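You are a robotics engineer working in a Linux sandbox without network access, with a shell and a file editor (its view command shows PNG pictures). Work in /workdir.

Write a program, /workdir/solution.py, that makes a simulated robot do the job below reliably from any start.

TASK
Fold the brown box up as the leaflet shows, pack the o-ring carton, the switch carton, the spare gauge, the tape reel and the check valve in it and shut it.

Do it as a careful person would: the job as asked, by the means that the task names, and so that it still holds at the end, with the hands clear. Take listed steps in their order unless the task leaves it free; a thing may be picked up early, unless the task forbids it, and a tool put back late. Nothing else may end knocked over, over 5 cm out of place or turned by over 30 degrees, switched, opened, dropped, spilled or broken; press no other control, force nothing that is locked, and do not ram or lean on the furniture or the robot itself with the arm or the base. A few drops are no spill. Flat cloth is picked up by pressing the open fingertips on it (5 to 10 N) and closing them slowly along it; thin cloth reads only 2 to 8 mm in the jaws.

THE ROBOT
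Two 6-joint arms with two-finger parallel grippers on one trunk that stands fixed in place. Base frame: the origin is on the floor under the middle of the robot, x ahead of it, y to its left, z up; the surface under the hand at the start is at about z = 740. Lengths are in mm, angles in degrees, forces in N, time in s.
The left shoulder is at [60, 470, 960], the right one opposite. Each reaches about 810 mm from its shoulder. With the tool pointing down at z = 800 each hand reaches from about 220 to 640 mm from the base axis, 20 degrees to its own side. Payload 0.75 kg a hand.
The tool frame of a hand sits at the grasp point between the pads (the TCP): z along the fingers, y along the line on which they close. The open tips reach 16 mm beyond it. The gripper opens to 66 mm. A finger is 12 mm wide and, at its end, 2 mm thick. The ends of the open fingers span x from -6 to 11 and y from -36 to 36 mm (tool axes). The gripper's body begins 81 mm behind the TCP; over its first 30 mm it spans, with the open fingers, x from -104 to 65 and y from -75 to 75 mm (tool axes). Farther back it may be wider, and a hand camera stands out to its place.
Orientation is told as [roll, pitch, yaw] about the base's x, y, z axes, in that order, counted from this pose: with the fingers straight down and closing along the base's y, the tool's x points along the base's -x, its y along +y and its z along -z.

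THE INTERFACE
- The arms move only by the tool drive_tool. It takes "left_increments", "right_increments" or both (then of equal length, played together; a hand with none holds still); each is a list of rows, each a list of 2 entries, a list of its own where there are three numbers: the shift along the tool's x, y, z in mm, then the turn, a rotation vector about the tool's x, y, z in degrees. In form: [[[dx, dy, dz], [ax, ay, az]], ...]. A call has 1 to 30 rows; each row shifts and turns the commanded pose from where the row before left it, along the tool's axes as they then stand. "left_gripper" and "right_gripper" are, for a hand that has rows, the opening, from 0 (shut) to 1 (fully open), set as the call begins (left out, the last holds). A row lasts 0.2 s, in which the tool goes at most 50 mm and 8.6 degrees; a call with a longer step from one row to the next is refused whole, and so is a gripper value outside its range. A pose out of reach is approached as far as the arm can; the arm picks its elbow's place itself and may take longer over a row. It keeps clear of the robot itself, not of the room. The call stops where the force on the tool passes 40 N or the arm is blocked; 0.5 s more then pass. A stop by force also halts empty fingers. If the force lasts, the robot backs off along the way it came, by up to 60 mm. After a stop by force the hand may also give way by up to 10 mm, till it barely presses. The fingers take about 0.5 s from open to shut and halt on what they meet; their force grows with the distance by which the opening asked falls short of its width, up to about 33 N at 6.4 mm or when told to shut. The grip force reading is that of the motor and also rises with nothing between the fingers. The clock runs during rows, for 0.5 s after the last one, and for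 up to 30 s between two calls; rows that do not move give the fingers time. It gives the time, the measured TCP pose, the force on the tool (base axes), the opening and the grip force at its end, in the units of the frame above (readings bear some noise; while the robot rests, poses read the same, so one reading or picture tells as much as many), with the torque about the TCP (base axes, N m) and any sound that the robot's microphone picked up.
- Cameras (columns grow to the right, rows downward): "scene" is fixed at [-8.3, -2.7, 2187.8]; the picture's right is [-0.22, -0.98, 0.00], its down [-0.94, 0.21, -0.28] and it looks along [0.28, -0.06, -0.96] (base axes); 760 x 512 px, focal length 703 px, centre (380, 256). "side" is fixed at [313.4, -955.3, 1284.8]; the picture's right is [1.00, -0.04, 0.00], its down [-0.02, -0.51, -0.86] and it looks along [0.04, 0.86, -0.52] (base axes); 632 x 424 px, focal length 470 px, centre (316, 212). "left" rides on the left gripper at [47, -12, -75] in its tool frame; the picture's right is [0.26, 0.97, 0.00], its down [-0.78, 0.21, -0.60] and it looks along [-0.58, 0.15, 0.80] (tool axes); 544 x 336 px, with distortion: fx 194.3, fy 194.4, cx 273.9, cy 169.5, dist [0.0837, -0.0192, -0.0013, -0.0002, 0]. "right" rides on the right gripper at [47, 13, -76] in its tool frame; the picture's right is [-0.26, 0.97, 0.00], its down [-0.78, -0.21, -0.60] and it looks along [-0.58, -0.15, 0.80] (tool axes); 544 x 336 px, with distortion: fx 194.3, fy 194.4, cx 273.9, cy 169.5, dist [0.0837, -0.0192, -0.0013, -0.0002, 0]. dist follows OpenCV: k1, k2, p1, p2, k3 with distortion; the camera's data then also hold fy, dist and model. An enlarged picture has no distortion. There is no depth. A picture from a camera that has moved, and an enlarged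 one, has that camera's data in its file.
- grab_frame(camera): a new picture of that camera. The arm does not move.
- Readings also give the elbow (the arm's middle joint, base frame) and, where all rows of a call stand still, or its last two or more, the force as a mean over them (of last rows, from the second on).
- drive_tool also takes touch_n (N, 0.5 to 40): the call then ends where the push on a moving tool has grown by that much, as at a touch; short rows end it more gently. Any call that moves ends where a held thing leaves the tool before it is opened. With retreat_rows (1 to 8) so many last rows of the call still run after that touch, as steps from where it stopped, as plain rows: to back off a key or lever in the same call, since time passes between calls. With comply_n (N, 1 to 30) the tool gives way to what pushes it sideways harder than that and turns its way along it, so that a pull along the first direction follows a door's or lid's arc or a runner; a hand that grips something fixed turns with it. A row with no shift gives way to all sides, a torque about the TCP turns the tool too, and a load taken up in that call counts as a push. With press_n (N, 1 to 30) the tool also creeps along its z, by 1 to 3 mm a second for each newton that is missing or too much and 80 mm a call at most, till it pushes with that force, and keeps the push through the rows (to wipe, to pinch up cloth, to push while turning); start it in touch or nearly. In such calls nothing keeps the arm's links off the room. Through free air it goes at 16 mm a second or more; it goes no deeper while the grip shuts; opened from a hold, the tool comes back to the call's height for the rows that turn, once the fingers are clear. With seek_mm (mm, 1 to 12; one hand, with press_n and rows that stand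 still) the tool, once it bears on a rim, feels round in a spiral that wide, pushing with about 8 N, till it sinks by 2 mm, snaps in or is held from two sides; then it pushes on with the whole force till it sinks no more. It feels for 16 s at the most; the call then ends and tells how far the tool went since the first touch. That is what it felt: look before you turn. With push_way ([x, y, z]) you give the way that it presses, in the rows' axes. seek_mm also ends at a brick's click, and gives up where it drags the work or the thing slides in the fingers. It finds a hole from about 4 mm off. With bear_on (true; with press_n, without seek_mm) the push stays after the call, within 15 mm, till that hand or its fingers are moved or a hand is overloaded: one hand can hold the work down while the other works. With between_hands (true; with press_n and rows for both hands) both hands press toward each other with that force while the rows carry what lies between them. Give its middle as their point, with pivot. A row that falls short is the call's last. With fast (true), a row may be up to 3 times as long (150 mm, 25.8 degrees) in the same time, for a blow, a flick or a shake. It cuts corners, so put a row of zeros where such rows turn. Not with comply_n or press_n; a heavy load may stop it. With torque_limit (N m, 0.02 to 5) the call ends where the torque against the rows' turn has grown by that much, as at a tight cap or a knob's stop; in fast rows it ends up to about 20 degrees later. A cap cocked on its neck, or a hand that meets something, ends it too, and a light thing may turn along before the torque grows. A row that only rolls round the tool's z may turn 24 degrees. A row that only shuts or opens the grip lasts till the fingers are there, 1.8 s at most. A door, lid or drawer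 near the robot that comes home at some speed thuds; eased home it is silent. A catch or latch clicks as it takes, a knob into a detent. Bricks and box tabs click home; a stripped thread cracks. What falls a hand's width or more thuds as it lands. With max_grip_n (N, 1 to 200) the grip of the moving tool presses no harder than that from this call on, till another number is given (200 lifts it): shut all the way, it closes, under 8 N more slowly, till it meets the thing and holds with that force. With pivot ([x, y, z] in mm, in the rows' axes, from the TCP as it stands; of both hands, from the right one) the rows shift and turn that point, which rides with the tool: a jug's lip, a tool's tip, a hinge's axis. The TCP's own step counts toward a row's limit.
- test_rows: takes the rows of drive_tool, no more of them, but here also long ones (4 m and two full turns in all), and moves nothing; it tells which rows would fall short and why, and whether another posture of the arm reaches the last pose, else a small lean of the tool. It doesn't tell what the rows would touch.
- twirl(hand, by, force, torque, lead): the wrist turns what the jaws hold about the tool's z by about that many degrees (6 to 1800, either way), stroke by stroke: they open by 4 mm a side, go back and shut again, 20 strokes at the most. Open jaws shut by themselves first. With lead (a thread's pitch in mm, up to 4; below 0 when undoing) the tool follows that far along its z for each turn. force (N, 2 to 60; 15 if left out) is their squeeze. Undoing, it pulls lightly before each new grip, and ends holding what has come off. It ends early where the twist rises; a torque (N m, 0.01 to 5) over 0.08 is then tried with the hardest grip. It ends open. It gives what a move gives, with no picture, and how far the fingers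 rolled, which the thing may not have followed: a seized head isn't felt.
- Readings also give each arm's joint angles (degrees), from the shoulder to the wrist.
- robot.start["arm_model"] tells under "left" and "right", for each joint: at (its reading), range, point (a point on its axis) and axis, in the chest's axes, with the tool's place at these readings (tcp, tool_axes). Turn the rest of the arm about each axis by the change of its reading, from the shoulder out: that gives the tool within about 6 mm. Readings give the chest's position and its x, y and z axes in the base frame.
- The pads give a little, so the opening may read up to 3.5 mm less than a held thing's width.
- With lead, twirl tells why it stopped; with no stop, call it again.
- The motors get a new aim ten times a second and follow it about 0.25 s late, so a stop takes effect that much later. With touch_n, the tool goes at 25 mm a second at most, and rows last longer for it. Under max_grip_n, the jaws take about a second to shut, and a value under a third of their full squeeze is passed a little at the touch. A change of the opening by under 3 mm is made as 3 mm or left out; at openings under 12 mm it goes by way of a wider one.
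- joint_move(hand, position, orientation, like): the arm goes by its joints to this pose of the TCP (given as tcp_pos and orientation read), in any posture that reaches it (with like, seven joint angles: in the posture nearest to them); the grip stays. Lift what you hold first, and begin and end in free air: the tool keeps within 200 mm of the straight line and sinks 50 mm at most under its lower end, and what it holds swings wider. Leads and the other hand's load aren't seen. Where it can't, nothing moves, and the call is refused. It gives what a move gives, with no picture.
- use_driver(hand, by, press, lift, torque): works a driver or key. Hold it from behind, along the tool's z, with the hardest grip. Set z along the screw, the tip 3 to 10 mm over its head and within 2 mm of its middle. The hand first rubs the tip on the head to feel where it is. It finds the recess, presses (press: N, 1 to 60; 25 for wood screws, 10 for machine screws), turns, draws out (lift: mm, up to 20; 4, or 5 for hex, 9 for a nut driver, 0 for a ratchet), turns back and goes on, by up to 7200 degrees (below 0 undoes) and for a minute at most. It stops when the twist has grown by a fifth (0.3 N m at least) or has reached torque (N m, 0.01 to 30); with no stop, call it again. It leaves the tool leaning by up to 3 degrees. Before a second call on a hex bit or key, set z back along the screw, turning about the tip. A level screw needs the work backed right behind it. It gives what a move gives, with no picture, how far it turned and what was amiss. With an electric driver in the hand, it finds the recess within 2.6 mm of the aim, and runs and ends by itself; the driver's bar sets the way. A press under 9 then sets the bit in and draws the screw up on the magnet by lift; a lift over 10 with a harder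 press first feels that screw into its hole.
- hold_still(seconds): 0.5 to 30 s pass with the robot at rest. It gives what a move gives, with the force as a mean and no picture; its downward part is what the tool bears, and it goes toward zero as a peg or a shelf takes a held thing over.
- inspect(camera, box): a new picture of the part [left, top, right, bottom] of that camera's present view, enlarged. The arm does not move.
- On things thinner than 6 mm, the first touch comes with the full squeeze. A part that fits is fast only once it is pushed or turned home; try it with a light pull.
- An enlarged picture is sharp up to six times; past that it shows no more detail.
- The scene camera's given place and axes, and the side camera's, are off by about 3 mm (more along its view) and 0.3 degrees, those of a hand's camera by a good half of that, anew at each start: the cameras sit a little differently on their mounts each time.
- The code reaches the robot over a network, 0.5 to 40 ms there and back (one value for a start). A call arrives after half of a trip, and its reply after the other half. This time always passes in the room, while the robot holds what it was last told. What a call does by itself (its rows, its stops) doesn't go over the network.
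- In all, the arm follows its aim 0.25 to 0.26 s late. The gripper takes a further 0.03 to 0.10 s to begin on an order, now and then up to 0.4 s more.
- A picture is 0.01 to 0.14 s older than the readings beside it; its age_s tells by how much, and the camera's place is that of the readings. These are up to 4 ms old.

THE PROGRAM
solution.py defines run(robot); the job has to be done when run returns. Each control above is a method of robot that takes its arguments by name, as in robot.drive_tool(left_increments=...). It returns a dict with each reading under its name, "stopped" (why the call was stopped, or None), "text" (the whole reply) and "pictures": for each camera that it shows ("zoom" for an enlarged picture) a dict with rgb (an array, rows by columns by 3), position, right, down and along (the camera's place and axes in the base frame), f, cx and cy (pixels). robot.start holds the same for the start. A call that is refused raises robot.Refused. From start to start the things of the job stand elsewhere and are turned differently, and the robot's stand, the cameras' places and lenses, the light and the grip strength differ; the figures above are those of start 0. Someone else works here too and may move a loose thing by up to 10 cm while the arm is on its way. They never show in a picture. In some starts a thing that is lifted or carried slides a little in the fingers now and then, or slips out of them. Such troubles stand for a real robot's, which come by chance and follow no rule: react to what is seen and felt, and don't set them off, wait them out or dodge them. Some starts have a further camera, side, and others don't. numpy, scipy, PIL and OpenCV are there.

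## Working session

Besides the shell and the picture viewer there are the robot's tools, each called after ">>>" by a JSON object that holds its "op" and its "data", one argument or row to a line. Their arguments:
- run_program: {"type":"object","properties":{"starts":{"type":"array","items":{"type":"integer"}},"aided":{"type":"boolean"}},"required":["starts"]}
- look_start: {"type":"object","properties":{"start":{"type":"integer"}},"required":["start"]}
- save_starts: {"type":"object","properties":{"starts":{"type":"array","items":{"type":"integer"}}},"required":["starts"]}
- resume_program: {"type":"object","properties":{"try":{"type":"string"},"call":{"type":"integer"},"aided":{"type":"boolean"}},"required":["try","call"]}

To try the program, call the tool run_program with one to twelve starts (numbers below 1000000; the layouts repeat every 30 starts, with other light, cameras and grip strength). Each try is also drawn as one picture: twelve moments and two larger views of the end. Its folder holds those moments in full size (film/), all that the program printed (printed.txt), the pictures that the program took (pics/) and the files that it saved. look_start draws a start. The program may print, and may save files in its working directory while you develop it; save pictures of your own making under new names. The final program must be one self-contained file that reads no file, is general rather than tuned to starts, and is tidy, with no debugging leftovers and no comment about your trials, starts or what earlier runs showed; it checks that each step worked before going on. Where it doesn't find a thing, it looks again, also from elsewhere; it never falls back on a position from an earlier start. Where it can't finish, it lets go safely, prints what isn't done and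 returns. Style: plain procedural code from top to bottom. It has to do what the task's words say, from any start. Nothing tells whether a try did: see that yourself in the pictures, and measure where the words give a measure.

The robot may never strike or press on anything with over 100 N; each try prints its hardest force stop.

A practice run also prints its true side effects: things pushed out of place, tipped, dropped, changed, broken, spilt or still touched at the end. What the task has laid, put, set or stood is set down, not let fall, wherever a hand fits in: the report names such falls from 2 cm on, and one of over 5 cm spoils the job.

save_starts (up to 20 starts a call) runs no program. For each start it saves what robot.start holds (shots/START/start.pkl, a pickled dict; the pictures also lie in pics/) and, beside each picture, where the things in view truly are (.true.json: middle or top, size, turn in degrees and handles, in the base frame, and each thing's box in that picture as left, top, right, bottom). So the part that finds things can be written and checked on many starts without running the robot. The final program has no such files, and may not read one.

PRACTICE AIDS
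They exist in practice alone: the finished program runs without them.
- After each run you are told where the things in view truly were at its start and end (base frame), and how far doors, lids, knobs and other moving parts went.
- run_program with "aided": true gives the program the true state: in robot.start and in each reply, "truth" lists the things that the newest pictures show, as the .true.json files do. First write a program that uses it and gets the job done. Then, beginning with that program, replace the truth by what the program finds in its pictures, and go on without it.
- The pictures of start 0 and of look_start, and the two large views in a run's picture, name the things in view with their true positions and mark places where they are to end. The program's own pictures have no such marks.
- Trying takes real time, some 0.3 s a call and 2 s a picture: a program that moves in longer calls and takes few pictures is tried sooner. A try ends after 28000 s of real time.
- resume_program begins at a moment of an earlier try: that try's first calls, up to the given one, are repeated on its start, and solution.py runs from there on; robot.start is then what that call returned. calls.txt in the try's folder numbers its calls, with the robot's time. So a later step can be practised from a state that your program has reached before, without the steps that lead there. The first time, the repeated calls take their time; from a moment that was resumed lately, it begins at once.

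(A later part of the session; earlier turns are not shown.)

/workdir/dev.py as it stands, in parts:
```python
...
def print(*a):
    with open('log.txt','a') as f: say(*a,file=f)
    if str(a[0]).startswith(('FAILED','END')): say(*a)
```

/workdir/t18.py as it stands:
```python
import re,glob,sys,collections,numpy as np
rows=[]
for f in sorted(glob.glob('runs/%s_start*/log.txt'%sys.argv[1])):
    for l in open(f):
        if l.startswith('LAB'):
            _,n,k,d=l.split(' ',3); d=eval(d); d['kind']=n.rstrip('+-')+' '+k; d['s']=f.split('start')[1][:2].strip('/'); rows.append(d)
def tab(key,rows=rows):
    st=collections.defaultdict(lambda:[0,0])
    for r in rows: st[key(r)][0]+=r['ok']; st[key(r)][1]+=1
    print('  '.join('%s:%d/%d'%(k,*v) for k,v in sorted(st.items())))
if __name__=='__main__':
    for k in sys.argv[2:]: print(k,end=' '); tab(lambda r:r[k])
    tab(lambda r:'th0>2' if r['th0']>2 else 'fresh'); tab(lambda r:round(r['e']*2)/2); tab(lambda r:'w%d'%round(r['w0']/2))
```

```bash
cd /workdir; cat core.py; cat ops.py
```

```text
import re
from types import SimpleNamespace

import cv2
import numpy as np
from scipy.optimize import least_squares
from scipy.spatial import ConvexHull, cKDTree
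from scipy.spatial.transform import Rotation

HANDS = ("left", "right")
SHOULDER = {"left": np.array([60.0, 470.0, 960.0]), "right": np.array([60.0, -470.0, 960.0])}
SENSE = {"left": -1.0, "right": 1.0}
DOWN = np.diag([-1.0, 1.0, -1.0])
TIP = np.array([2.5, 0.0, 16.0])
UP = np.array([0.0, 0.0, 1.0])
STIFFNESS = np.array([43.0, 265.0, 227.0, 10.4, 37.0, 10.4])
TABLE = 740.0

S = SimpleNamespace()


class Trouble(Exception):
    """A step that cannot be finished."""


def unit(v):
    v = np.asarray(v, float)
    return v / np.linalg.norm(v)


def turn(axis, degrees):
    return cv2.Rodrigues(np.asarray(axis, float) * np.radians(degrees))[0]


def rot_y(a):
    c, s = np.cos(a), np.sin(a)
    return np.array([[c, 0, s], [0, 1, 0], [-s, 0, c]])


def rot_z(a):
    c, s = np.cos(a), np.sin(a)
    return np.array([[c, -s, 0], [s, c, 0], [0, 0, 1]])


def rotvec(R):
    return Rotation.from_matrix(R).as_rotvec()


def wrap(degrees):
    return (degrees + 180.0) % 360.0 - 180.0


def frame(z, y):
    """Tool axes with the fingers along z, closing as nearly as may be along y."""
    z = unit(z)
    y = np.asarray(y, float)
    y = unit(y - (y @ z) * z)
    return np.column_stack([np.cross(y, z), y, z])


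def lean(azimuth, tilt, roll=0.0):
    """Tool axes with the fingers leaning from straight down toward an azimuth."""
    a, t, r = np.radians([azimuth, tilt, roll])
    return rot_z(a) @ rot_y(-t) @ DOWN @ rot_z(r)


def forward(hand, q):
    """Fingertip pose, and the elbow's and wrist's places, at these joint angles."""
    a = np.radians(q)
    waist = rot_z(SENSE[hand] * a[0])
    fore = waist @ rot_y(a[1] + a[2])
    R = fore @ rot_z(SENSE[hand] * a[3]) @ rot_y(a[4]) @ rot_z(SENSE[hand] * a[5])
    elbow = SHOULDER[hand] + waist @ rot_y(a[1]) @ [59.5, 0.0, 300.0]
    wrist = elbow + 300.0 * fore[:, 2]
    return wrist + 200.0 * R[:, 2] + R @ TIP, R, elbow, wrist


def inverse(hand, p, R):
    """Joint angles for a fingertip pose, elbow up; also the shoulder-to-wrist span."""
    w = p - R @ TIP - 200.0 * R[:, 2] - SHOULDER[hand]
    azimuth, span = np.arctan2(w[1], w[0]), np.linalg.norm(w)
    upper, kink = np.hypot(300.0, 59.5), np.arctan2(59.5, 300.0)
    bend = np.arccos(np.clip((span**2 - upper**2 - 300.0**2) / (600.0 * upper), -1, 1))
    lift = np.arctan2(np.hypot(w[0], w[1]), w[2]) - kink
    lift -= np.arctan2(300.0 * np.sin(bend), upper + 300.0 * np.cos(bend))
    M = (rot_z(azimuth) @ rot_y(lift + bend + kink)).T @ R
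    s = SENSE[hand]
    q = [s * azimuth, lift, bend + kink, s * np.arctan2(M[1, 2], M[0, 2]),
         np.arccos(np.clip(M[2, 2], -1, 1)), s * np.arctan2(M[2, 1], -M[2, 0])]
    return np.degrees(q), span


def sag_and_play(q):
    """How far each joint rests from its aim under gravity, and its friction's dead band."""
    a = np.radians(q)
    fore = np.sin(a[1] + a[2])
    hand = fore * np.cos(a[4]) + np.cos(a[1] + a[2]) * np.sin(a[4]) * np.cos(a[3])
    lift = 0.87 * np.sin(a[1]) + 0.95 * fore + 0.15 * hand - 0.12
    sag = np.array([0, lift, 0.37 * fore + 0.16 * hand + 0.25, 0, 0, 0])
    return sag, np.array([0.24, 0.25 + 0.38 * lift, 0.4, 0.09, 0.06, 0.28])


def give(hand, q, force):
    """The joints' deflection (degrees) at which the fingertip pushes with this force."""
    p = forward(hand, q)[0]
    levers = np.array([forward(hand, q + 0.01 * e)[0] - p for e in np.eye(6)])
    return np.degrees(levers @ force / np.radians(0.01) / 1000.0 / STIFFNESS)


def read_joints(hand):
    R = Rotation.from_euler("xyz", S.reply[hand + "_orientation"], degrees=True).as_matrix() @ DOWN
    return inverse(hand, np.array(S.reply[hand + "_tcp_pos"]) + R @ TIP, R)[0]


def true_pose(hand, q):
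    return forward(hand, q + S.offset[hand])[:2]


def joints_for(hand, p, R):
    return inverse(hand, p, R)[0] - S.offset[hand]


def where(hand):
    """Where the fingertips are now."""
    return true_pose(hand, read_joints(hand))


def take_over(hand):
    """Start steering a hand from where it is, by giving it a command that is known exactly."""
    q = read_joints(hand)
    p, R = forward(hand, q - sag_and_play(q)[0])[:2]
    try:
        S.reply = S.robot.joint_move(hand=hand, position=(p - R @ TIP).tolist(),
                                     orientation=Rotation.from_matrix(R @ DOWN).as_euler("xyz", degrees=True).tolist())
        heard(S.reply)
    except S.robot.Refused as refusal:
        print(f"The {hand} hand goes on from its reading: {refusal}")
    q = read_joints(hand)
    S.arm[hand] = SimpleNamespace(command=(p, R), wish=q, way=np.zeros(6), trim=np.zeros(6),
                                  goal=(*true_pose(hand, q), np.zeros(3)))


def begin(robot):
    S.robot, S.reply, S.arm, S.clicks, S.setbacks, S.chance = robot, robot.start, {}, 0, 0, np.random.default_rng(1)
    S.offset = {hand: np.zeros(6) for hand in HANDS}
    for hand in HANDS:
        take_over(hand)


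def line(start, end, pace):
    """Steps (place, axes, push), one for each row, on the straight way between two steps."""
    spin = rotvec(end[1] @ start[1].T)
    n = int(np.ceil(max(1, np.linalg.norm(end[0] - start[0]) / pace,
                        np.linalg.norm(end[2] - start[2]) / 2.5,
                        np.degrees(np.linalg.norm(spin)) / min(6.0, 0.6 * pace + 1.0))))
    return [(start[0] + (end[0] - start[0]) * k / n, cv2.Rodrigues(spin * k / n)[0] @ start[1],
             start[2] + (end[2] - start[2]) * k / n) for k in range(1, n + 1)]


def route(hand, points, pace=25.0):
    """Steps from the hand's goal through points: (place, axes, push); None keeps what was."""
    steps = [S.arm[hand].goal]
    for point in points:
        point = (point + (None, None))[:3] if isinstance(point, tuple) else (point, None, None)
        end = tuple(old if new is None else np.asarray(new, float) for old, new in zip(steps[-1], point))
        steps += line(steps[-1], end, pace)
    return steps[1:]


def row_for(hand, step):
    """The row that brings the hand to its next step, allowing for sag and friction."""
    arm = S.arm[hand]
    q = joints_for(hand, step[0], step[1])
    wish = q + give(hand, q, step[2]) if step[2].any() else q
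    arm.way = np.clip(arm.way + (wish - arm.wish) / 0.05, -1, 1)
    sag, play = sag_and_play(q)
    p, R = forward(hand, wish - sag + play * arm.way + arm.trim)[:2]
    p0, R0 = arm.command
    arm.command, arm.wish, arm.goal = (p, R), wish, step
    return [(R0.T @ (p - R @ TIP - p0 + R0 @ TIP)).tolist(), np.degrees(rotvec(R0.T @ R)).tolist()]


def drive(paths, grips=None, wait=2, **options):
    """Play steps for one hand or both; grips are openings in mm."""
    count, losses = max(len(path) for path in paths.values()) + wait, 0
    paths = {hand: path or [S.arm[hand].goal] for hand, path in paths.items()}
    while count > 0:
        paths = {hand: path + path[-1:] * (count - len(path)) for hand, path in paths.items()}
        goals = {hand: [S.arm[hand].goal] for hand in HANDS}
        call = {hand + "_increments": [row_for(hand, step) for step in path[:30]] for hand, path in paths.items()}
        call.update({hand + "_gripper": opening / 66.0 for hand, opening in (grips or {}).items()})
        S.reply = S.robot.drive_tool(**call, **options)
        heard(S.reply)
        S.clicks += S.reply["text"].count("click")
        stopped = S.reply["stopped"] or ("a pose is out of reach" if "out of reach" in S.reply["text"] else "")
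        if not stopped:
            paths, count = {hand: path[30:] for hand, path in paths.items()}, count - 30
            continue
        for hand in HANDS:
            take_over(hand)
        losses += 1
        if "left the tool" not in stopped or losses > 4:
            raise Trouble(stopped)
        row = min(int(re.search(r"\d+", stopped).group()), count) - 1
        paths = {**goals, **{hand: path[row:] for hand, path in paths.items()}}
        paths = {hand: line(S.arm[hand].goal, path[0], 25.0) + path[1:] for hand, path in paths.items()}
        count = max(len(path) for path in paths.values()) + 1


def heard(reply):
    pass


def move(hand, *points, pace=25.0, grip=None, wait=2, **options):
    drive({hand: route(hand, points, pace)}, None if grip is None else {hand: grip}, wait, **options)


def swing(hand, pose, pace=5.0):
    """Poses on the way that the joints take to a pose."""
    a, b = joints_for(hand, *S.arm[hand].goal[:2]), joints_for(hand, *pose)
    n = int(np.ceil(max(1, np.max(np.abs(b - a) / np.array([0.6, 0.6, 0.8, 1, 0.8, 1])) / pace)))
    poses = [true_pose(hand, a + (b - a) * k / n) for k in range(1, n)] + [pose]
    return route(hand, poses, 36.0)


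def settle(hand, within=0.8, tries=2):
    """In free air, take up what the hand still lacks of its goal."""
    arm = S.arm[hand]
    for _ in range(tries):
        if np.linalg.norm(where(hand)[0] - arm.goal[0]) < within:
            return
        q = read_joints(hand)
        arm.trim += np.clip(arm.wish - q, -1.5, 1.5)
        arm.wish = q
        drive({hand: [arm.goal]})


SHIFTS = {"side+": (-70, -35, 0, 35, 70), "side-": (-70, -35, 0, 35, 70), "inner": (-22, 0, 22),
          "wing+": (-45, -20, 10), "wing-": (-10, 20, 45), "flap": (-50, 0, 50)}
WIDTH = {"side+": 52.9, "side-": 52.9, "inner": 51.2, "wing+": 44.5, "wing-": 44.5, "flap": 44.5}
REST = np.zeros(3)


def sprung(angle):
    """Where a crease comes to rest after being bent this far."""
    return max(0.0, 0.58 * angle - 8)


def crease(name, shift=0.0):
    """A point on a crease, so far along it from the panel's middle; the ways out, up and along."""
    parent, point, way, _ = PANELS[name]
    R, t = placed(S.box)[parent]
    out, middle = np.array([*way, 0.0]), GRIDS[name].mean(0)
    along = np.cross(out, UP)
    place = np.array([*point, 0.0])
    return R @ (place + along * ((middle - place) @ along + shift)) + t, R @ out, R[:, 2], R @ along


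def raised(pose, height=55.0):
    return (pose[0] + height * UP, *pose[1:])


def slants(shifts):
    """Ways for either hand to stand across a crease, each with how much it is disliked."""
    return [((slant / 45) ** 2 + (shift / 90) ** 2, hand, shift, slant, flip)
            for hand in HANDS for shift in shifts for slant in range(-35, 36, 7) for flip in (1, -1)]


def others_than(name):
    return card_points(S.box, [n for n in PANELS if n not in family(name)]), 0, 12


def go(poses, grips=None):
    """Bring hands from where they wait to poses over the work."""
    drive({hand: swing(hand, raised(pose, 40)[:2]) + line((pose[0] + 40 * UP, pose[1], REST), (*pose[:2], REST), 20)
           for hand, pose in poses.items()}, {hand: pose[2] for hand, pose in poses.items()}, wait=3)


def pinch_pose(name, shift, slant, flip, angle, width):
    """One fingertip just inside a crease, the other beyond the panel's edge and turned up by an angle."""
    point, out, up, along = crease(name, shift)
    tip = point - 7 * out + (1.5 + 5 * abs(np.sin(np.radians(slant)))) * up
    T = turn(along, angle)
    return tip + T @ out * width / 2, T @ frame(turn(out, slant) @ -up, flip * out), width


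def plan_pinch(name):
    def poses(hand, *way):
        flat = pinch_pose(name, *way, -2.6, 66)
        return [raised(flat), flat] + [pinch_pose(name, *way, angle, 55) for angle in (23, 46)]
    point, out = crease(name)[:2]
    overhang = shortfall(point[0] + out[0] * (WIDTH[name] + 7) - S.table.front, 3, 10)
    options = [((slant / 10) ** 2 + (shift / 150) ** 2 + overhang, hand, shift, slant, flip) for hand in HANDS
               for shift in SHIFTS[name] for slant in (-12, -8, -4, 0, 4, 8, 12) for flip in (1, -1)]
    return ranked(options, poses, [around(), others_than(name)])[0]


def pinch(name):
    """Start a flat panel: pinch it between its edge and its crease, and roll it up."""
    cost, (hand, *way) = plan_pinch(name)
    note("pinch", name, round(cost, 2), hand, way)

    def at(angle, width, push):
        return (*pinch_pose(name, *way, angle, width)[:2], -push * UP)
    span = min(66, WIDTH[name] + 14)
    flat = -np.degrees(3 / span)
    go({hand: raised(pinch_pose(name, *way, flat, span), 30)})
    look_close(hand, low=name)
    move(hand, raised(at(flat, span, 0), 6), pace=8)
    settle(hand)
    move(hand, at(flat, span, 0), at(flat, span, 16), at(flat, span - 2, 16), pace=4)
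    show(hand, "pressed")
    push = np.clip(36 - S.reply[hand + "_contact_force"][2], 16, 27)
    move(hand, at(flat, span - 3, push), wait=0)
    drive({hand: [at(flat, WIDTH[name] + 7, push)] * 6}, {hand: 25}, max_grip_n=11)
    width = opening(hand)
    show(hand, "shut %.0f" % push)
    if width > WIDTH[name] - 6:
        push, grip = np.clip(push + 22 - S.reply[hand + "_contact_force"][2], 16, 28), S.chance.choice(GRIPS)
        steps = [at(angle, width - angle / 12, push - 9 * (angle / 46) ** 3) for angle in np.linspace(0, 46, 16)]
        try:
            move(hand, *steps, pace=6, max_grip_n=grip)
        except Trouble as trouble:
            print("The pinch ended early:", trouble)
        show(hand, "rolled %.0f G%.0f" % (push, grip))
        if opening(hand) > WIDTH[name] - 12:
            S.box[name] = 11.0 if name == "inner" else sprung(46)
    elif width > 30:
        S.box[name] = np.degrees(np.arccos((width - 7) / WIDTH[name]))
    p = S.arm[hand].goal[0]
    move(hand, (p + 3 * UP, None, REST), grip=min(66, opening(hand) + 6), pace=6, wait=0)
    move(hand, p + 10 * UP, p + 60 * UP, grip=66, pace=12, wait=0)


GRIPS = (9.0, 12.0, 15.0)


def started(name):
    """Whether a panel stands far enough off the table for a fingertip to get under it."""
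    return S.box[name] > 10


def hold_pose(hand, x, y, veer, tilt, roll):
    """Shut fingers standing on the card at a place given in the box's axes."""
    p = box_point(x, y, 3 + 3 * np.sin(np.radians(tilt)))
    away = p - SHOULDER[hand]
    return p, lean(np.degrees(np.arctan2(away[1], away[0])) + veer, tilt, roll), 0


def stands(hand, places):
    """Ways for a hand to stand on these places, each with how much it is disliked."""
    return [((tilt / 60) ** 2 + (veer / 80) ** 2, hand, x, y, veer, tilt, roll) for x, y in places
            if box_point(x, y)[0] > S.table.front + 12 for veer in (-40, -20, 0, 20, 40) for tilt in (15, 25, 35, 45) for roll in (-90, 0, 90)]


def plan_hold(hand, places, card, partner):
    """How a hand can hold the box down, clear of the card and of the other hand."""
    def poses(*option):
        return [raised(hold_pose(*option)), hold_pose(*option)]
    return ranked(stands(hand, places), poses, [around(), (card, 2, 12), (hand_points(partner), 25, 60)])[0]


def plan_pair(options, poses_of, obstacles, places, card):
    """The best way for one hand to work while the other holds the box down."""
    ways, pairs = ranked(options, poses_of, obstacles), []
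    for hand in HANDS:
        for cost, way in [w for w in ways if w[1][0] == hand][:3]:
< truncated lines 368-381 >
..., REST), p + 8 * UP, p + 60 * UP, pace=12, wait=0)


def between(goal, k):
    """The box, part of the way from how it is to a goal."""
    return {**S.box, **{name: S.box[name] + k * (value - S.box[name]) for name, value in goal.items()}}


def drag(x, y, yaw):
    """Slide the box over the table under the fingertips of both hands."""
    goal = {"x": x, "y": y, "yaw": S.box["yaw"] + wrap(yaw - S.box["yaw"])}
    front = HANDS[int(np.cos(np.radians(S.box["yaw"])) > 0)]

    def spot(k, place):
        R, t = placed(between(goal, k))["base"]
        return R @ [*place, 0] + t

    def poses(hand, *hold):
        p, R, _ = hold_pose(hand, *hold)
        return [(p + spot(k, hold[:2]) - spot(0, hold[:2]) + z * UP, R, 0) for k, z in ((0, 55), (0, 0), (0.5, 0), (1, 0))]
    holds = {}
    for hand, ys in ((front, (-30, -60) if S.box["front"] > 5 else (-60, -110)), (other(front), (220, 265))):
        options = [(dislike + (y == ys[0]) / 2, hand, x, y, *way) for dislike, _, x, y, *way in stands(hand, [(0, y) for y in ys])]
        holds[hand] = ranked(options, poses, [around(), (card_points(S.box), 2, 12)])[0][1]
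    note("drag", np.array(list(goal.values())), holds)
    go({hand: raised(hold_pose(*hold), 40) for hand, hold in holds.items()})
    paths = {}
    for hand, hold in holds.items():
        p, R, _ = hold_pose(*hold)
        way = [p + spot(k, hold[1:3]) - spot(0, hold[1:3]) for k in np.linspace(0, 1, 21)]
        paths[hand] = [(p, R, -7 * UP)] + [(b, R, 2.8 * unit(b - a) - 7 * UP) for a, b in zip(way, way[1:])]
    drive({hand: route(hand, [path[0][0] + 6 * UP], 12) for hand, path in paths.items()}, wait=0)
    drive({hand: route(hand, [path[0][0], path[0]], 4) for hand, path in paths.items()}, wait=1)
    drive({hand: route(hand, path[1:], 30) for hand, path in paths.items()})

    def lack(hand):
        return (paths[hand][-1][0] - where(hand)[0]) * [1, 1, 0]
    for _ in range(3):
        note("   lack", lack("left"), lack("right"), angles())
        if max(np.linalg.norm(lack(hand)) for hand in HANDS) > 4:
            drive({hand: route(hand, [S.arm[hand].goal[0] + np.clip(lack(hand), -20, 20)], 6) for hand in HANDS})
    ends = {hand: paths[hand][-1][0] - lack(hand) for hand in HANDS}
    drive({hand: route(hand, [(p, None, -7 * UP), (p, None, REST), p + 8 * UP, p + 60 * UP], 12) for hand, p in ends.items()}, wait=0)
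    S.box.update(goal)


def bend_pose(name, box, shift, slant, flip, lap):
    """The outer finger behind a panel of the box as it would stand, lapping the panel's edge."""
    _, point, way, _ = PANELS[name]
    R, t = placed(box)[name]
    way, middle = np.array([*way, 0.0]), GRIDS[name].mean(0)
    along, out = np.cross(way, UP), placed(box)["base"][0] @ way
    edge = R @ (np.array([*point, -1.5]) + along * (middle @ along + shift) + WIDTH[name] * way) + t
    tip = edge - lap * (UP if R @ way @ out > 0 else R @ way)
    tip[2] = max(tip[2], TABLE + 4) + 5 * abs(np.sin(np.radians(slant)))
    return tip - 33 * out, frame(turn(out, slant) @ -UP, flip * out), 66


def plan_bend(name, goal):
    root = next(iter(goal))
    states = [between(goal, k) for k in np.linspace(0, 1, 5)]
    card = np.vstack([card_points(box) for box in states])
    y0 = 0 if PANELS[root][0] == "base" else 215
    places = [(x, y0 + y) for x in (-60, 0, 60) for y in (-60, 60)]

    def poses(hand, *way):
        path = [bend_pose(name, box, *way, 10) for box in states]
        return [raised(path[0])] + path
    return plan_pair(slants(SHIFTS[name]), poses, [around(), others_than(root)], places, card)


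def bend(name, goal):
    """With the box held down, push a panel by its edge till the creases stand at the goal's angles."""
    cost, (hand, *way), hold = plan_bend(name, goal)
    note("bend", name, round(cost, 2), hand, way, hold)
    root = next(iter(goal))
    go({hand: raised(bend_pose(name, S.box, *way, 0), 25), hold[0]: raised(hold_pose(*hold), 60)})
    look_close(hand, low=name)
    hold_down(hold, 15)
    hinge, out, _, along = crease(root)

    def at(k, lap, effort=1.0):
        box = between(goal, k)
        p, R, _ = bend_pose(name, box, *way, lap)
        arm = p + 33 * out - hinge
        arm -= (arm @ along) * along
        push = (1.0 * box[root] + 15) * np.cross(along, arm) / (arm @ arm) - 2.2 * max(0.0, unit(arm) @ out) * out
        return p, R, effort * push
    lap = min(14, bend_pose(name, S.box, 0, 0, 1, 0)[0][2] - TABLE - 3)
    p, R, _ = at(0, lap)
    move(hand, (p + 7 * out + 25 * UP, R), p + 7 * out, pace=8)
    move(hand, at(0, lap, 0), *[at(k, lap) for k in np.linspace(0, 0.5, 16)], pace=4)
    move(hand, *[at(k, lap) for k in np.linspace(0.5, 1, 16)], pace=4)
    high = np.inf
    for _ in range(4):
        p, R, push = S.arm[hand].goal
        before, high = high, where(hand)[0][2] - p[2]
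        show(hand, "press %.1f" % push[2])
        if high < 1 or push[2] < -22 or before - 0.8 < high < 6:
            break
        move(hand, (p, R, push - min(7.0, 2.5 * high) * UP))
    move(hand, *[at(k, lap, max(0.0, 2.5 * k - 1.5)) for k in np.linspace(1, 0.35, 10)], pace=8, wait=0)
    move(hand, S.arm[hand].goal[0] + 5 * out, S.arm[hand].goal[0] + 5 * out + 50 * UP, pace=12, wait=0)
    let_go(hold[0])
    S.box.update({crease: sprung(angle) for crease, angle in goal.items()})


def ear_pose(name, hand, veer, tilt, flip, angle, width):
    """Fingers astride an ear that stands at an angle, leaning along it away from their shoulder."""
    side = PANELS[name][0]
    sx, sy = np.sign(GRIDS[name].mean(0)[:2])
    R, t = placed({**S.box, name: angle, side: 90})[name]
    p = R @ [sx * 132, sy * (83.25 + 46), 0] + t
    across = placed({**S.box, name: max(angle, -15), side: 90})[name][0][:, 2]
    away = p - SHOULDER[hand]
    z = lean(np.degrees(np.arctan2(away[1], away[0])) + veer, tilt)[:, 2]
    return p, frame(z - (z @ across) * across, flip * across), width


def plan_ear(name, far):
    def poses(*way):
        first = ear_pose(name, *way, S.box[name], 36)
        return [raised(first), first] + [ear_pose(name, *way, angle, 11) for angle in np.linspace(max(S.box[name], -15), far, 9)]
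    options = [((tilt / 30) ** 2, hand, veer, tilt, flip) for hand in HANDS
               for veer, tilt in [(0, 0)] + [(v, t) for v in (-40, 0, 40) for t in (12, 24)] for flip in (1, -1)]
    card = np.vstack([card_points({**S.box, name: angle}) for angle in (S.box[name], 60, 120)])
    return plan_pair(options, poses, [around(), others_than(PANELS[name][0])], [(x, y) for x in (-55, 0, 55) for y in (-55, 0, 55)], card)


def fold_ear(name, far):
    """With the box held down, take an ear between the fingers and turn it well past square so that it stays."""
    cost, way, hold = plan_ear(name, far)
    hand, side = way[0], PANELS[name][0]
    note("ear", name, round(cost, 2), way, hold)

    def at(angle, effort):
        return (*ear_pose(name, *way, angle, 0)[:2], effort * placed({**S.box, name: angle})[name][0][:, 2])
    lie = crease(side)[1] * 45 * np.cos(np.radians(S.box[side]))
    p, R, _ = at(S.box[name], 0)
    go({hand: (p + lie + 50 * UP, R, 36), hold[0]: raised(hold_pose(*hold), 70)})
    look_close(hand)
    hold_down(hold, 12)
    p, R, _ = at(S.box[name], 0)
    first = max(S.box[name], -15)
    move(hand, (p + lie + 25 * UP, R), p + lie, at(first, 0), pace=8, wait=1)
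    move(hand, grip=5.5, wait=7)
    show(hand, "forked")
    move(hand, *[at(angle, np.clip(angle / 150, 0.2, 0.5)) for angle in np.linspace(first, far, 26)], pace=8)
    snap("far", 150, hand)
    move(hand, *[at(angle, 0) for angle in np.linspace(far, 88, 12)], pace=8, wait=0)
    p = S.arm[hand].goal[0]
    move(hand, grip=16, wait=2)
    move(hand, p + 6 * UP, p + 60 * UP, pace=12, wait=0)
    let_go(hold[0])
    S.box.update({name: sprung(far), side: 90.0})


def squeeze_pose(name, tilt, flip, angle, gap):
    """One finger behind an ear that stands at an angle, the other so far outside the side wall."""
    sx, sy = np.sign(GRIDS[name].mean(0)[:2])
    inside, along = 47 * np.sin(np.radians(angle)) + 1.5, 47 * np.cos(np.radians(angle))
    width, across = min(66, inside + 1.5 + gap), unit(box_point(1, 0) - box_point(0, 0))
    p = box_point(sx * (101.5 - inside + width / 2), sy * (83.25 + along + 10 + max(0.0, -sy * tilt) / 4), 32)
    return p, turn(across, -tilt) @ frame(-UP, flip * across), width


def plan_squeeze(name):
    def poses(hand, *way):
        path = [squeeze_pose(name, *way, angle, gap) for angle, gap in ((50, 20), (120, 20), (175, 0))]
        return [raised(path[0])] + path
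    options = [((tilt / 25) ** 2, hand, tilt, flip) for hand in HANDS for tilt in range(-24, 25, 8) for flip in (1, -1)]
    card = np.vstack([card_points({**S.box, name: angle}) for angle in (90, 130)])
    return plan_pair(options, poses, [around(), others_than(PANELS[name][0])], [(x, y) for x in (-55, 0, 55) for y in (-55, 0, 55)], card)


def squeeze_ear(name):
    """With the box held down, squeeze an ear flat against its side wall, so that it comes to rest square."""
    cost, (hand, *way), hold = plan_squeeze(name)
    note("squeeze", name, round(cost, 2), hand, way, hold)
    first = S.box[name] - 25
    go({hand: raised(squeeze_pose(name, *way, first, 30), 50), hold[0]: raised(hold_pose(*hold), 70)})
    look_close(hand)
    hold_down(hold, 12)
    move(hand, *[squeeze_pose(name, *way, angle, 30)[:2] for angle in np.linspace(first, 120, 8)], pace=8, wait=0)
    for angle, gap in ((128, 16), (136, 11), (145, 7), (154, 4), (164, 2), (178, 0), (165, 0), (152, 0), (138, 0), (120, 0), (85, 2)):
        p, R, width = squeeze_pose(name, *way, angle, gap)
        move(hand, (p, R), pace=5, grip=width, wait=7 if width < 12 else 1, max_grip_n=10)
        if angle in (145, 178, 120):
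            snap(str(angle), 150, hand)
    move(hand, squeeze_pose(name, *way, 75, 12)[0], grip=squeeze_pose(name, *way, 75, 12)[2], pace=5)
    let_go(hand)
    let_go(hold[0])
    S.box[name] = 93.0


# How the front wall rolls: the angles of its three creases, the hand's tilt, and how far from the edge it pushes.
ROLL = np.array([(0, 0, 11, 40, 15), (20, 4, 20, 40, 15), (58, 11, 27, 40, 20), (89, 20, 35, 40, 36),
                 (91, 62, 37, 38, 36), (91, 92, 42, 18, 20), (91, 95, 61, 0, 13)], float)


def roll_state(k):
    *angles, tilt, lap = (np.interp(k, range(len(ROLL)), column) for column in ROLL.T)
    return {**S.box, **{name: max(angle, S.box[name]) for name, angle in zip(("front", "rim", "inner"), angles)}}, tilt, lap


def roll_pose(shift, slant, flip, k, width=None, gap=6):
    """The inner finger on the inner wall's outer face and, without a width, the outer one so far behind the front wall."""
    box, tilt, lap = roll_state(k)
    R, t = placed(box)["inner"]
    hinge, out, _, along = crease("front")
    T, wall = turn(along, -tilt), -R[:, 1]
    back = turn(along, 22 - tilt) @ UP
    edge = R @ [shift, -197.5, -1.5] + t
    tip = edge - 15 * back + 2 * T @ out if np.cross(wall, back) @ along > 0 else edge - lap * wall
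    tip -= back * min(0.0, tip[2] - TABLE - 3)
    if width is None:
        inward = placed(box)["front"][0][:, 2]
        width = min(60.0, gap - ((tip - hinge) @ inward + 1.5) / (T @ out @ inward))
    return tip + T @ out * width / 2, T @ frame(turn(out, slant) @ -UP, flip * out), width, R[:, 2]


def plan_roll():
    def poses(hand, *way):
        path = [roll_pose(*way, k, width)[:3] for k, width in ((0, 0), (1, 0), (2, 40), (3, 40), (4, None), (5, None), (6, None))]
        return [raised(path[0])] + path
    card = np.vstack([card_points(roll_state(k)[0]) for k in (0, 3, 4)])
    options = [((slant / 6) ** 2 + (shift / 60) ** 2, hand, shift, slant, flip)
               for hand in HANDS for shift in (-20, 0, 20) for slant in (-12, -6, 0, 6, 12) for flip in (1, -1)]
    return plan_pair(options, poses, [around(), others_than("front")], [(x, y) for x in (-40, 0, 40) for y in (30, 60)], card)


def roll_front():
    """With the box held down, raise the front wall, roll the inner wall over the ears and squeeze its tabs home."""
    cost, (hand, *way), hold = plan_roll()
    note("roll", round(cost, 2), hand, way, hold)
    out, fresh = crease("front")[1], S.box["front"] < 25

    def at(k, width, effort=1.0, gap=6):
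        p, R, _, push = roll_pose(*way, k, width, gap)
        return p, R, effort * (np.interp(k, (2, 3, 4, 5), (1, 3, 3, 0.5)) * push - 2.0 * max(0.0, 1 - k / 2) * out)
    p, R, _ = at(0, 0) if fresh else at(2, 44)
    go({hand: (p + 10 * out + 40 * UP, R, 0 if fresh else 44), hold[0]: raised(hold_pose(*hold), 70)})
    look_close(hand, low="inner" if fresh else "front")
    hold_down(hold, 15)
    if fresh:
        p, R, _ = at(0, 0)
        move(hand, (p + 10 * out + 20 * UP, R), p + 10 * out, pace=8)
        move(hand, at(0, 0, 0), *[at(k, 0) for k in np.linspace(0, 1.6, 20)], pace=4)
        for k, width in ((1.7, 10), (1.8, 20), (1.9, 30), (2, 40)):
            move(hand, at(k, width), pace=8, grip=width, wait=1)
        snap("open", 150, hand)
        move(hand, *[at(k, 40) for k in np.linspace(2, 3, 16)], pace=5)
        snap("3", 150, hand)
    else:
        for k in (2, 2.25, 2.5, 2.75, 3):
            move(hand, at(k, None, 0, 0), pace=5, grip=roll_pose(*way, k, None, 0)[2], wait=1)
            snap("again", 150, hand)
    for k in (3.3, 3.6, 4, 4.33, 4.67, 5, 5.33, 5.67, 6):
        move(hand, at(k, None), pace=4, grip=roll_pose(*way, k)[2], wait=1)
        if k in (3.6, 4, 5, 6):
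            snap(str(k), 150, hand)
    S.box.update(front=51.0, rim=54.0, inner=60.0, **dict.fromkeys(("side+", "side-", "front ear+", "front ear-"), 90.0))
    move(hold[0], (None, None, -9 * UP), wait=0)
    seat_tabs(hand, *at(6, None)[:2], roll_pose(*way, 6)[2] + 8)
    let_go(hand)
    let_go(hold[0])


def seat_tabs(hand, p, R, width):
    """Squeeze the inner wall against the front wall, draw it down into the slots and press on the rim."""
    hinge, out = crease("front")[:2]
    p = np.array([*p[:2], TABLE + 12])
    move(hand, (p + 2 * out, R, -2 * UP), pace=4, grip=width)
    snap("low", 150, hand)
    show(other(hand), "holder")
    p += out * ((hinge - 3.4 * out - p) @ out)
    for _ in range(7):
        move(hand, (p + UP, None, REST), pace=3, grip=0, wait=7, max_grip_n=200)
        snap("shut", 150, hand)
        if opening(hand) < 9.6:
            break
        move(hand, p - 4 * UP, grip=opening(hand) + 4, wait=3)
    show(other(hand), "holder")
    move(hand, wait=5, max_grip_n=5)
    snap("eased", 150, hand)
    move(hand, (p - 3 * UP, None, -8 * UP), pace=2)
    snap("drawn", 150, hand)
    move(hand, (p - 6 * UP, None, -14 * UP), pace=2)
    snap("drawn", 150, hand)
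    move(hand, (p - 6 * UP, None, REST), grip=24, wait=3, max_grip_n=200)
    snap("freed", 150, hand)
    move(hand, p + 61 * UP, pace=10, wait=0)
    rim = box_point(0, -81, 57)
    move(hand, rim + 12 * UP, grip=0, wait=5)
    settle(hand)
    move(hand, rim, (rim, None, -22 * UP), pace=3)
    show(hand, "rim")
```

```bash
cd /workdir; python3 - <<'E'
import sys
sys.argv=['x','065']
exec(open('t18.py').read().split("if __name__")[0])
for r in sorted(rows,key=lambda r:(r['kind'],r['s'])):
    print(r['kind'],r['s'],'P%d G%d H%d L%d'%(r['P'],r['G'],r['H'],r['loop']),r['way'],'th0',r['th0'],'e',r['e'],'w0',r['w0'],'ok',r['ok'],'top',r['top'],'th',r['th'])
E
grep -c "lab_pinch was stopped" runs/065_start*/log.txt
```

```text
flap far 12 P22 G14 H4 L1 ['right', 0, 0, -1] th0 0.4 e 0.4 w0 -4.1 ok 1 top 48.5 th 19.2
flap far 14 P22 G18 H4 L0 ['right', 0, 0, -1] th0 0.5 e 0.2 w0 -2.8 ok 1 top 42.5 th 17.6
flap far 15 P22 G14 H4 L1 ['right', 0, 0, -1] th0 0.3 e 0.2 w0 -2.4 ok 1 top 49.7 th 21.3
flap far 16 P22 G14 H4 L0 ['right', 0, 0, -1] th0 0.3 e 0.1 w0 -3.5 ok 1 top 42.5 th 17.6
flap far 17 P22 G14 H0 L1 ['right', 0, 0, -1] th0 0.3 e 0.1 w0 -2.3 ok 1 top 50.3 th 21.4
flap far 8 P22 G14 H4 L1 ['right', 0, 0, -1] th0 0.4 e 0.3 w0 -1.3 ok 1 top 51.3 th 21.8
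side far 12 P30 G18 H0 L0 ['left', -70, 0, 1] th0 0.1 e 0.0 w0 -4.9 ok 0 top 24.4 th 5.5
side far 14 P22 G18 H0 L0 ['left', -70, 0, 1] th0 0.1 e 0.2 w0 -5.7 ok 1 top 43.0 th 15.8
side far 15 P22 G14 H4 L0 ['left', -70, 4, 1] th0 0.1 e -0.2 w0 -5.1 ok 0 top 14.3 th 0.1
side far 15 P22 G14 H4 L1 ['left', -70, 0, 1] th0 0.1 e 0.1 w0 -4.0 ok 1 top 46.1 th 17.5
side far 16 P30 G14 H4 L1 ['left', -70, 0, 1] th0 0.2 e 0.2 w0 -2.9 ok 1 top 45.6 th 17.2
side far 17 P22 G14 H0 L1 ['left', -70, 0, 1] th0 0.1 e 0.0 w0 -9.5 ok 0 top 10.7 th 1.0
side far 17 P30 G18 H0 L1 ['left', -35, 0, 1] th0 1.0 e -0.4 w0 -11.5 ok 0 top 29.2 th 9.5
side far 3 P30 G14 H0 L0 ['left', -70, 4, 1] th0 0.1 e 0.3 w0 -2.7 ok 0 top 9.6 th 0.2
side far 3 P22 G18 H0 L0 ['left', -70, 0, 1] th0 0.2 e 0.2 w0 -1.0 ok 0 top 5.4 th 0.1
side far 3 P30 G18 H0 L0 ['left', -35, 0, 1] th0 0.1 e 0.4 w0 0.6 ok 0 top 17.5 th 2.0
side far 3 P30 G18 H4 L0 ['left', -70, 0, 1] th0 2.1 e 0.2 w0 -1.6 ok 1 top 44.8 th 16.8
side far 5 P22 G14 H4 L1 ['right', 70, -4, -1] th0 0.1 e -0.3 w0 -3.6 ok 0 top 0.3 th 0.1
side far 5 P22 G14 H0 L0 ['right', 70, -4, -1] th0 0.1 e -0.3 w0 -1.3 ok 0 top 18.3 th 3.7
side far 6 P22 G14 H0 L0 ['left', -70, 0, 1] th0 0.2 e 0.2 w0 -0.8 ok 0 top 18.6 th 3.1
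side far 7 P22 G18 H0 L0 ['right', 70, 0, -1] th0 0.0 e 0.2 w0 -2.8 ok 0 top 4.6 th 0.0
side far 7 P22 G14 H4 L0 ['right', 70, 0, -1] th0 0.0 e 0.1 w0 -1.1 ok 0 top 14.8 th 0.1
side far 8 P30 G14 H4 L0 ['left', -70, 0, 1] th0 0.1 e 0.2 w0 -1.9 ok 1 top 42.0 th 15.3
side far 9 P22 G14 H4 L0 ['left', -70, 4, 1] th0 0.1 e 0.2 w0 -1.4 ok 0 top 7.2 th 0.4
side far 9 P22 G18 H4 L1 ['left', -70, 4, 1] th0 0.4 e 0.2 w0 -1.1 ok 0 top 2.7 th 0.3
side far 9 P22 G18 H0 L1 ['left', -35, 0, 1] th0 0.3 e 0.2 w0 -1.8 ok 0 top 16.9 th 4.9
side near 0 P22 G14 H4 L1 ['left', 0, 0, -1] th0 0.0 e 0.2 w0 -2.3 ok 0 top 9.2 th 0.4
side near 0 P22 G14 H4 L0 ['left', 0, 0, -1] th0 0.1 e 0.1 w0 -6.2 ok 1 top 36.4 th 9.5
side near 14 P22 G14 H0 L1 ['left', 0, 0, -1] th0 0.1 e -0.1 w0 -4.3 ok 1 top 47.6 th 19.7
side near 17 P22 G14 H4 L1 ['left', 35, 0, -1] th0 0.0 e -0.0 w0 -4.3 ok 0 top 10.7 th 0.2
side near 17 P22 G18 H0 L0 ['left', 35, 0, 1] th0 0.2 e 0.5 w0 -0.9 ok 0 top 29.0 th 8.6
side near 6 P30 G18 H4 L0 ['left', 70, 0, -1] th0 0.0 e 0.1 w0 -2.8 ok 0 top 21.7 th 6.8
side near 7 P30 G18 H0 L0 ['right', 0, 0, 1] th0 0.1 e 0.3 w0 -1.6 ok 0 top 16.3 th 2.7
side near 9 P22 G14 H4 L1 ['left', 70, 0, -1] th0 0.1 e 0.0 w0 -5.1 ok 1 top 45.7 th 17.5
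wing far 0 P22 G18 H4 L1 ['right', 45, 0, -1] th0 0.2 e 0.6 w0 -2.0 ok 0 top 27.5 th 9.6
wing far 12 P30 G18 H0 L0 ['right', 45, 0, -1] th0 0.2 e 0.3 w0 -4.4 ok 0 top 17.2 th 2.6
wing far 14 P30 G14 H0 L1 ['right', 45, 0, -1] th0 0.2 e 0.2 w0 -5.9 ok 0 top 37.4 th 16.6
wing far 15 P30 G18 H4 L0 ['right', 45, 0, -1] th0 0.2 e 0.3 w0 -1.5 ok 0 top 17.4 th 3.9
wing far 16 P30 G14 H0 L0 ['right', 45, 0, -1] th0 0.2 e 0.2 w0 -4.7 ok 0 top 17.4 th 3.7
wing far 17 P30 G18 H4 L0 ['right', 45, 0, -1] th0 0.2 e 0.3 w0 -3.1 ok 0 top 25.2 th 6.4
wing far 3 P22 G18 H0 L1 ['right', 45, 0, -1] th0 0.2 e 0.2 w0 -1.3 ok 0 top 36.8 th 11.3
wing far 5 P30 G14 H4 L0 ['left', -45, 0, 1] th0 0.2 e 0.2 w0 -4.1 ok 0 top 17.1 th 3.2
wing far 6 P22 G18 H0 L0 ['right', 45, 0, -1] th0 0.2 e 0.6 w0 -2.7 ok 0 top 11.4 th 3.7
wing far 7 P22 G14 H0 L1 ['left', -45, 0, 1] th0 0.2 e 0.2 w0 -5.2 ok 0 top 11.5 th 2.3
wing far 8 P22 G14 H4 L1 ['right', 45, 0, -1] th0 0.2 e 0.4 w0 -3.8 ok 0 top 37.1 th 15.3
wing far 9 P22 G18 H4 L0 ['right', 45, 0, -1] th0 0.1 e 0.2 w0 -3.8 ok 0 top 24.2 th 7.8
wing near 15 P30 G18 H0 L0 ['right', -20, 0, 1] th0 0.1 e 0.3 w0 -3.0 ok 1 top 41.4 th 15.1
wing near 17 P30 G14 H4 L0 ['right', 10, 0, 1] th0 0.4 e 0.2 w0 -7.1 ok 1 top 37.9 th 13.8
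wing near 6 P22 G18 H0 L0 ['right', -20, 0, 1] th0 0.2 e 0.0 w0 -2.4 ok 1 top 43.2 th 17.8
wing near 9 P22 G14 H4 L1 ['right', -45, 0, -1] th0 0.2 e -0.1 w0 -5.6 ok 1 top 47.7 th 19.5
runs/065_start0/log.txt:2
runs/065_start12/log.txt:3
runs/065_start14/log.txt:1
runs/065_start15/log.txt:1
runs/065_start16/log.txt:2
runs/065_start17/log.txt:0
runs/065_start3/log.txt:1
runs/065_start5/log.txt:4
runs/065_start6/log.txt:0
runs/065_start7/log.txt:3
runs/065_start8/log.txt:2
runs/065_start9/log.txt:0
```

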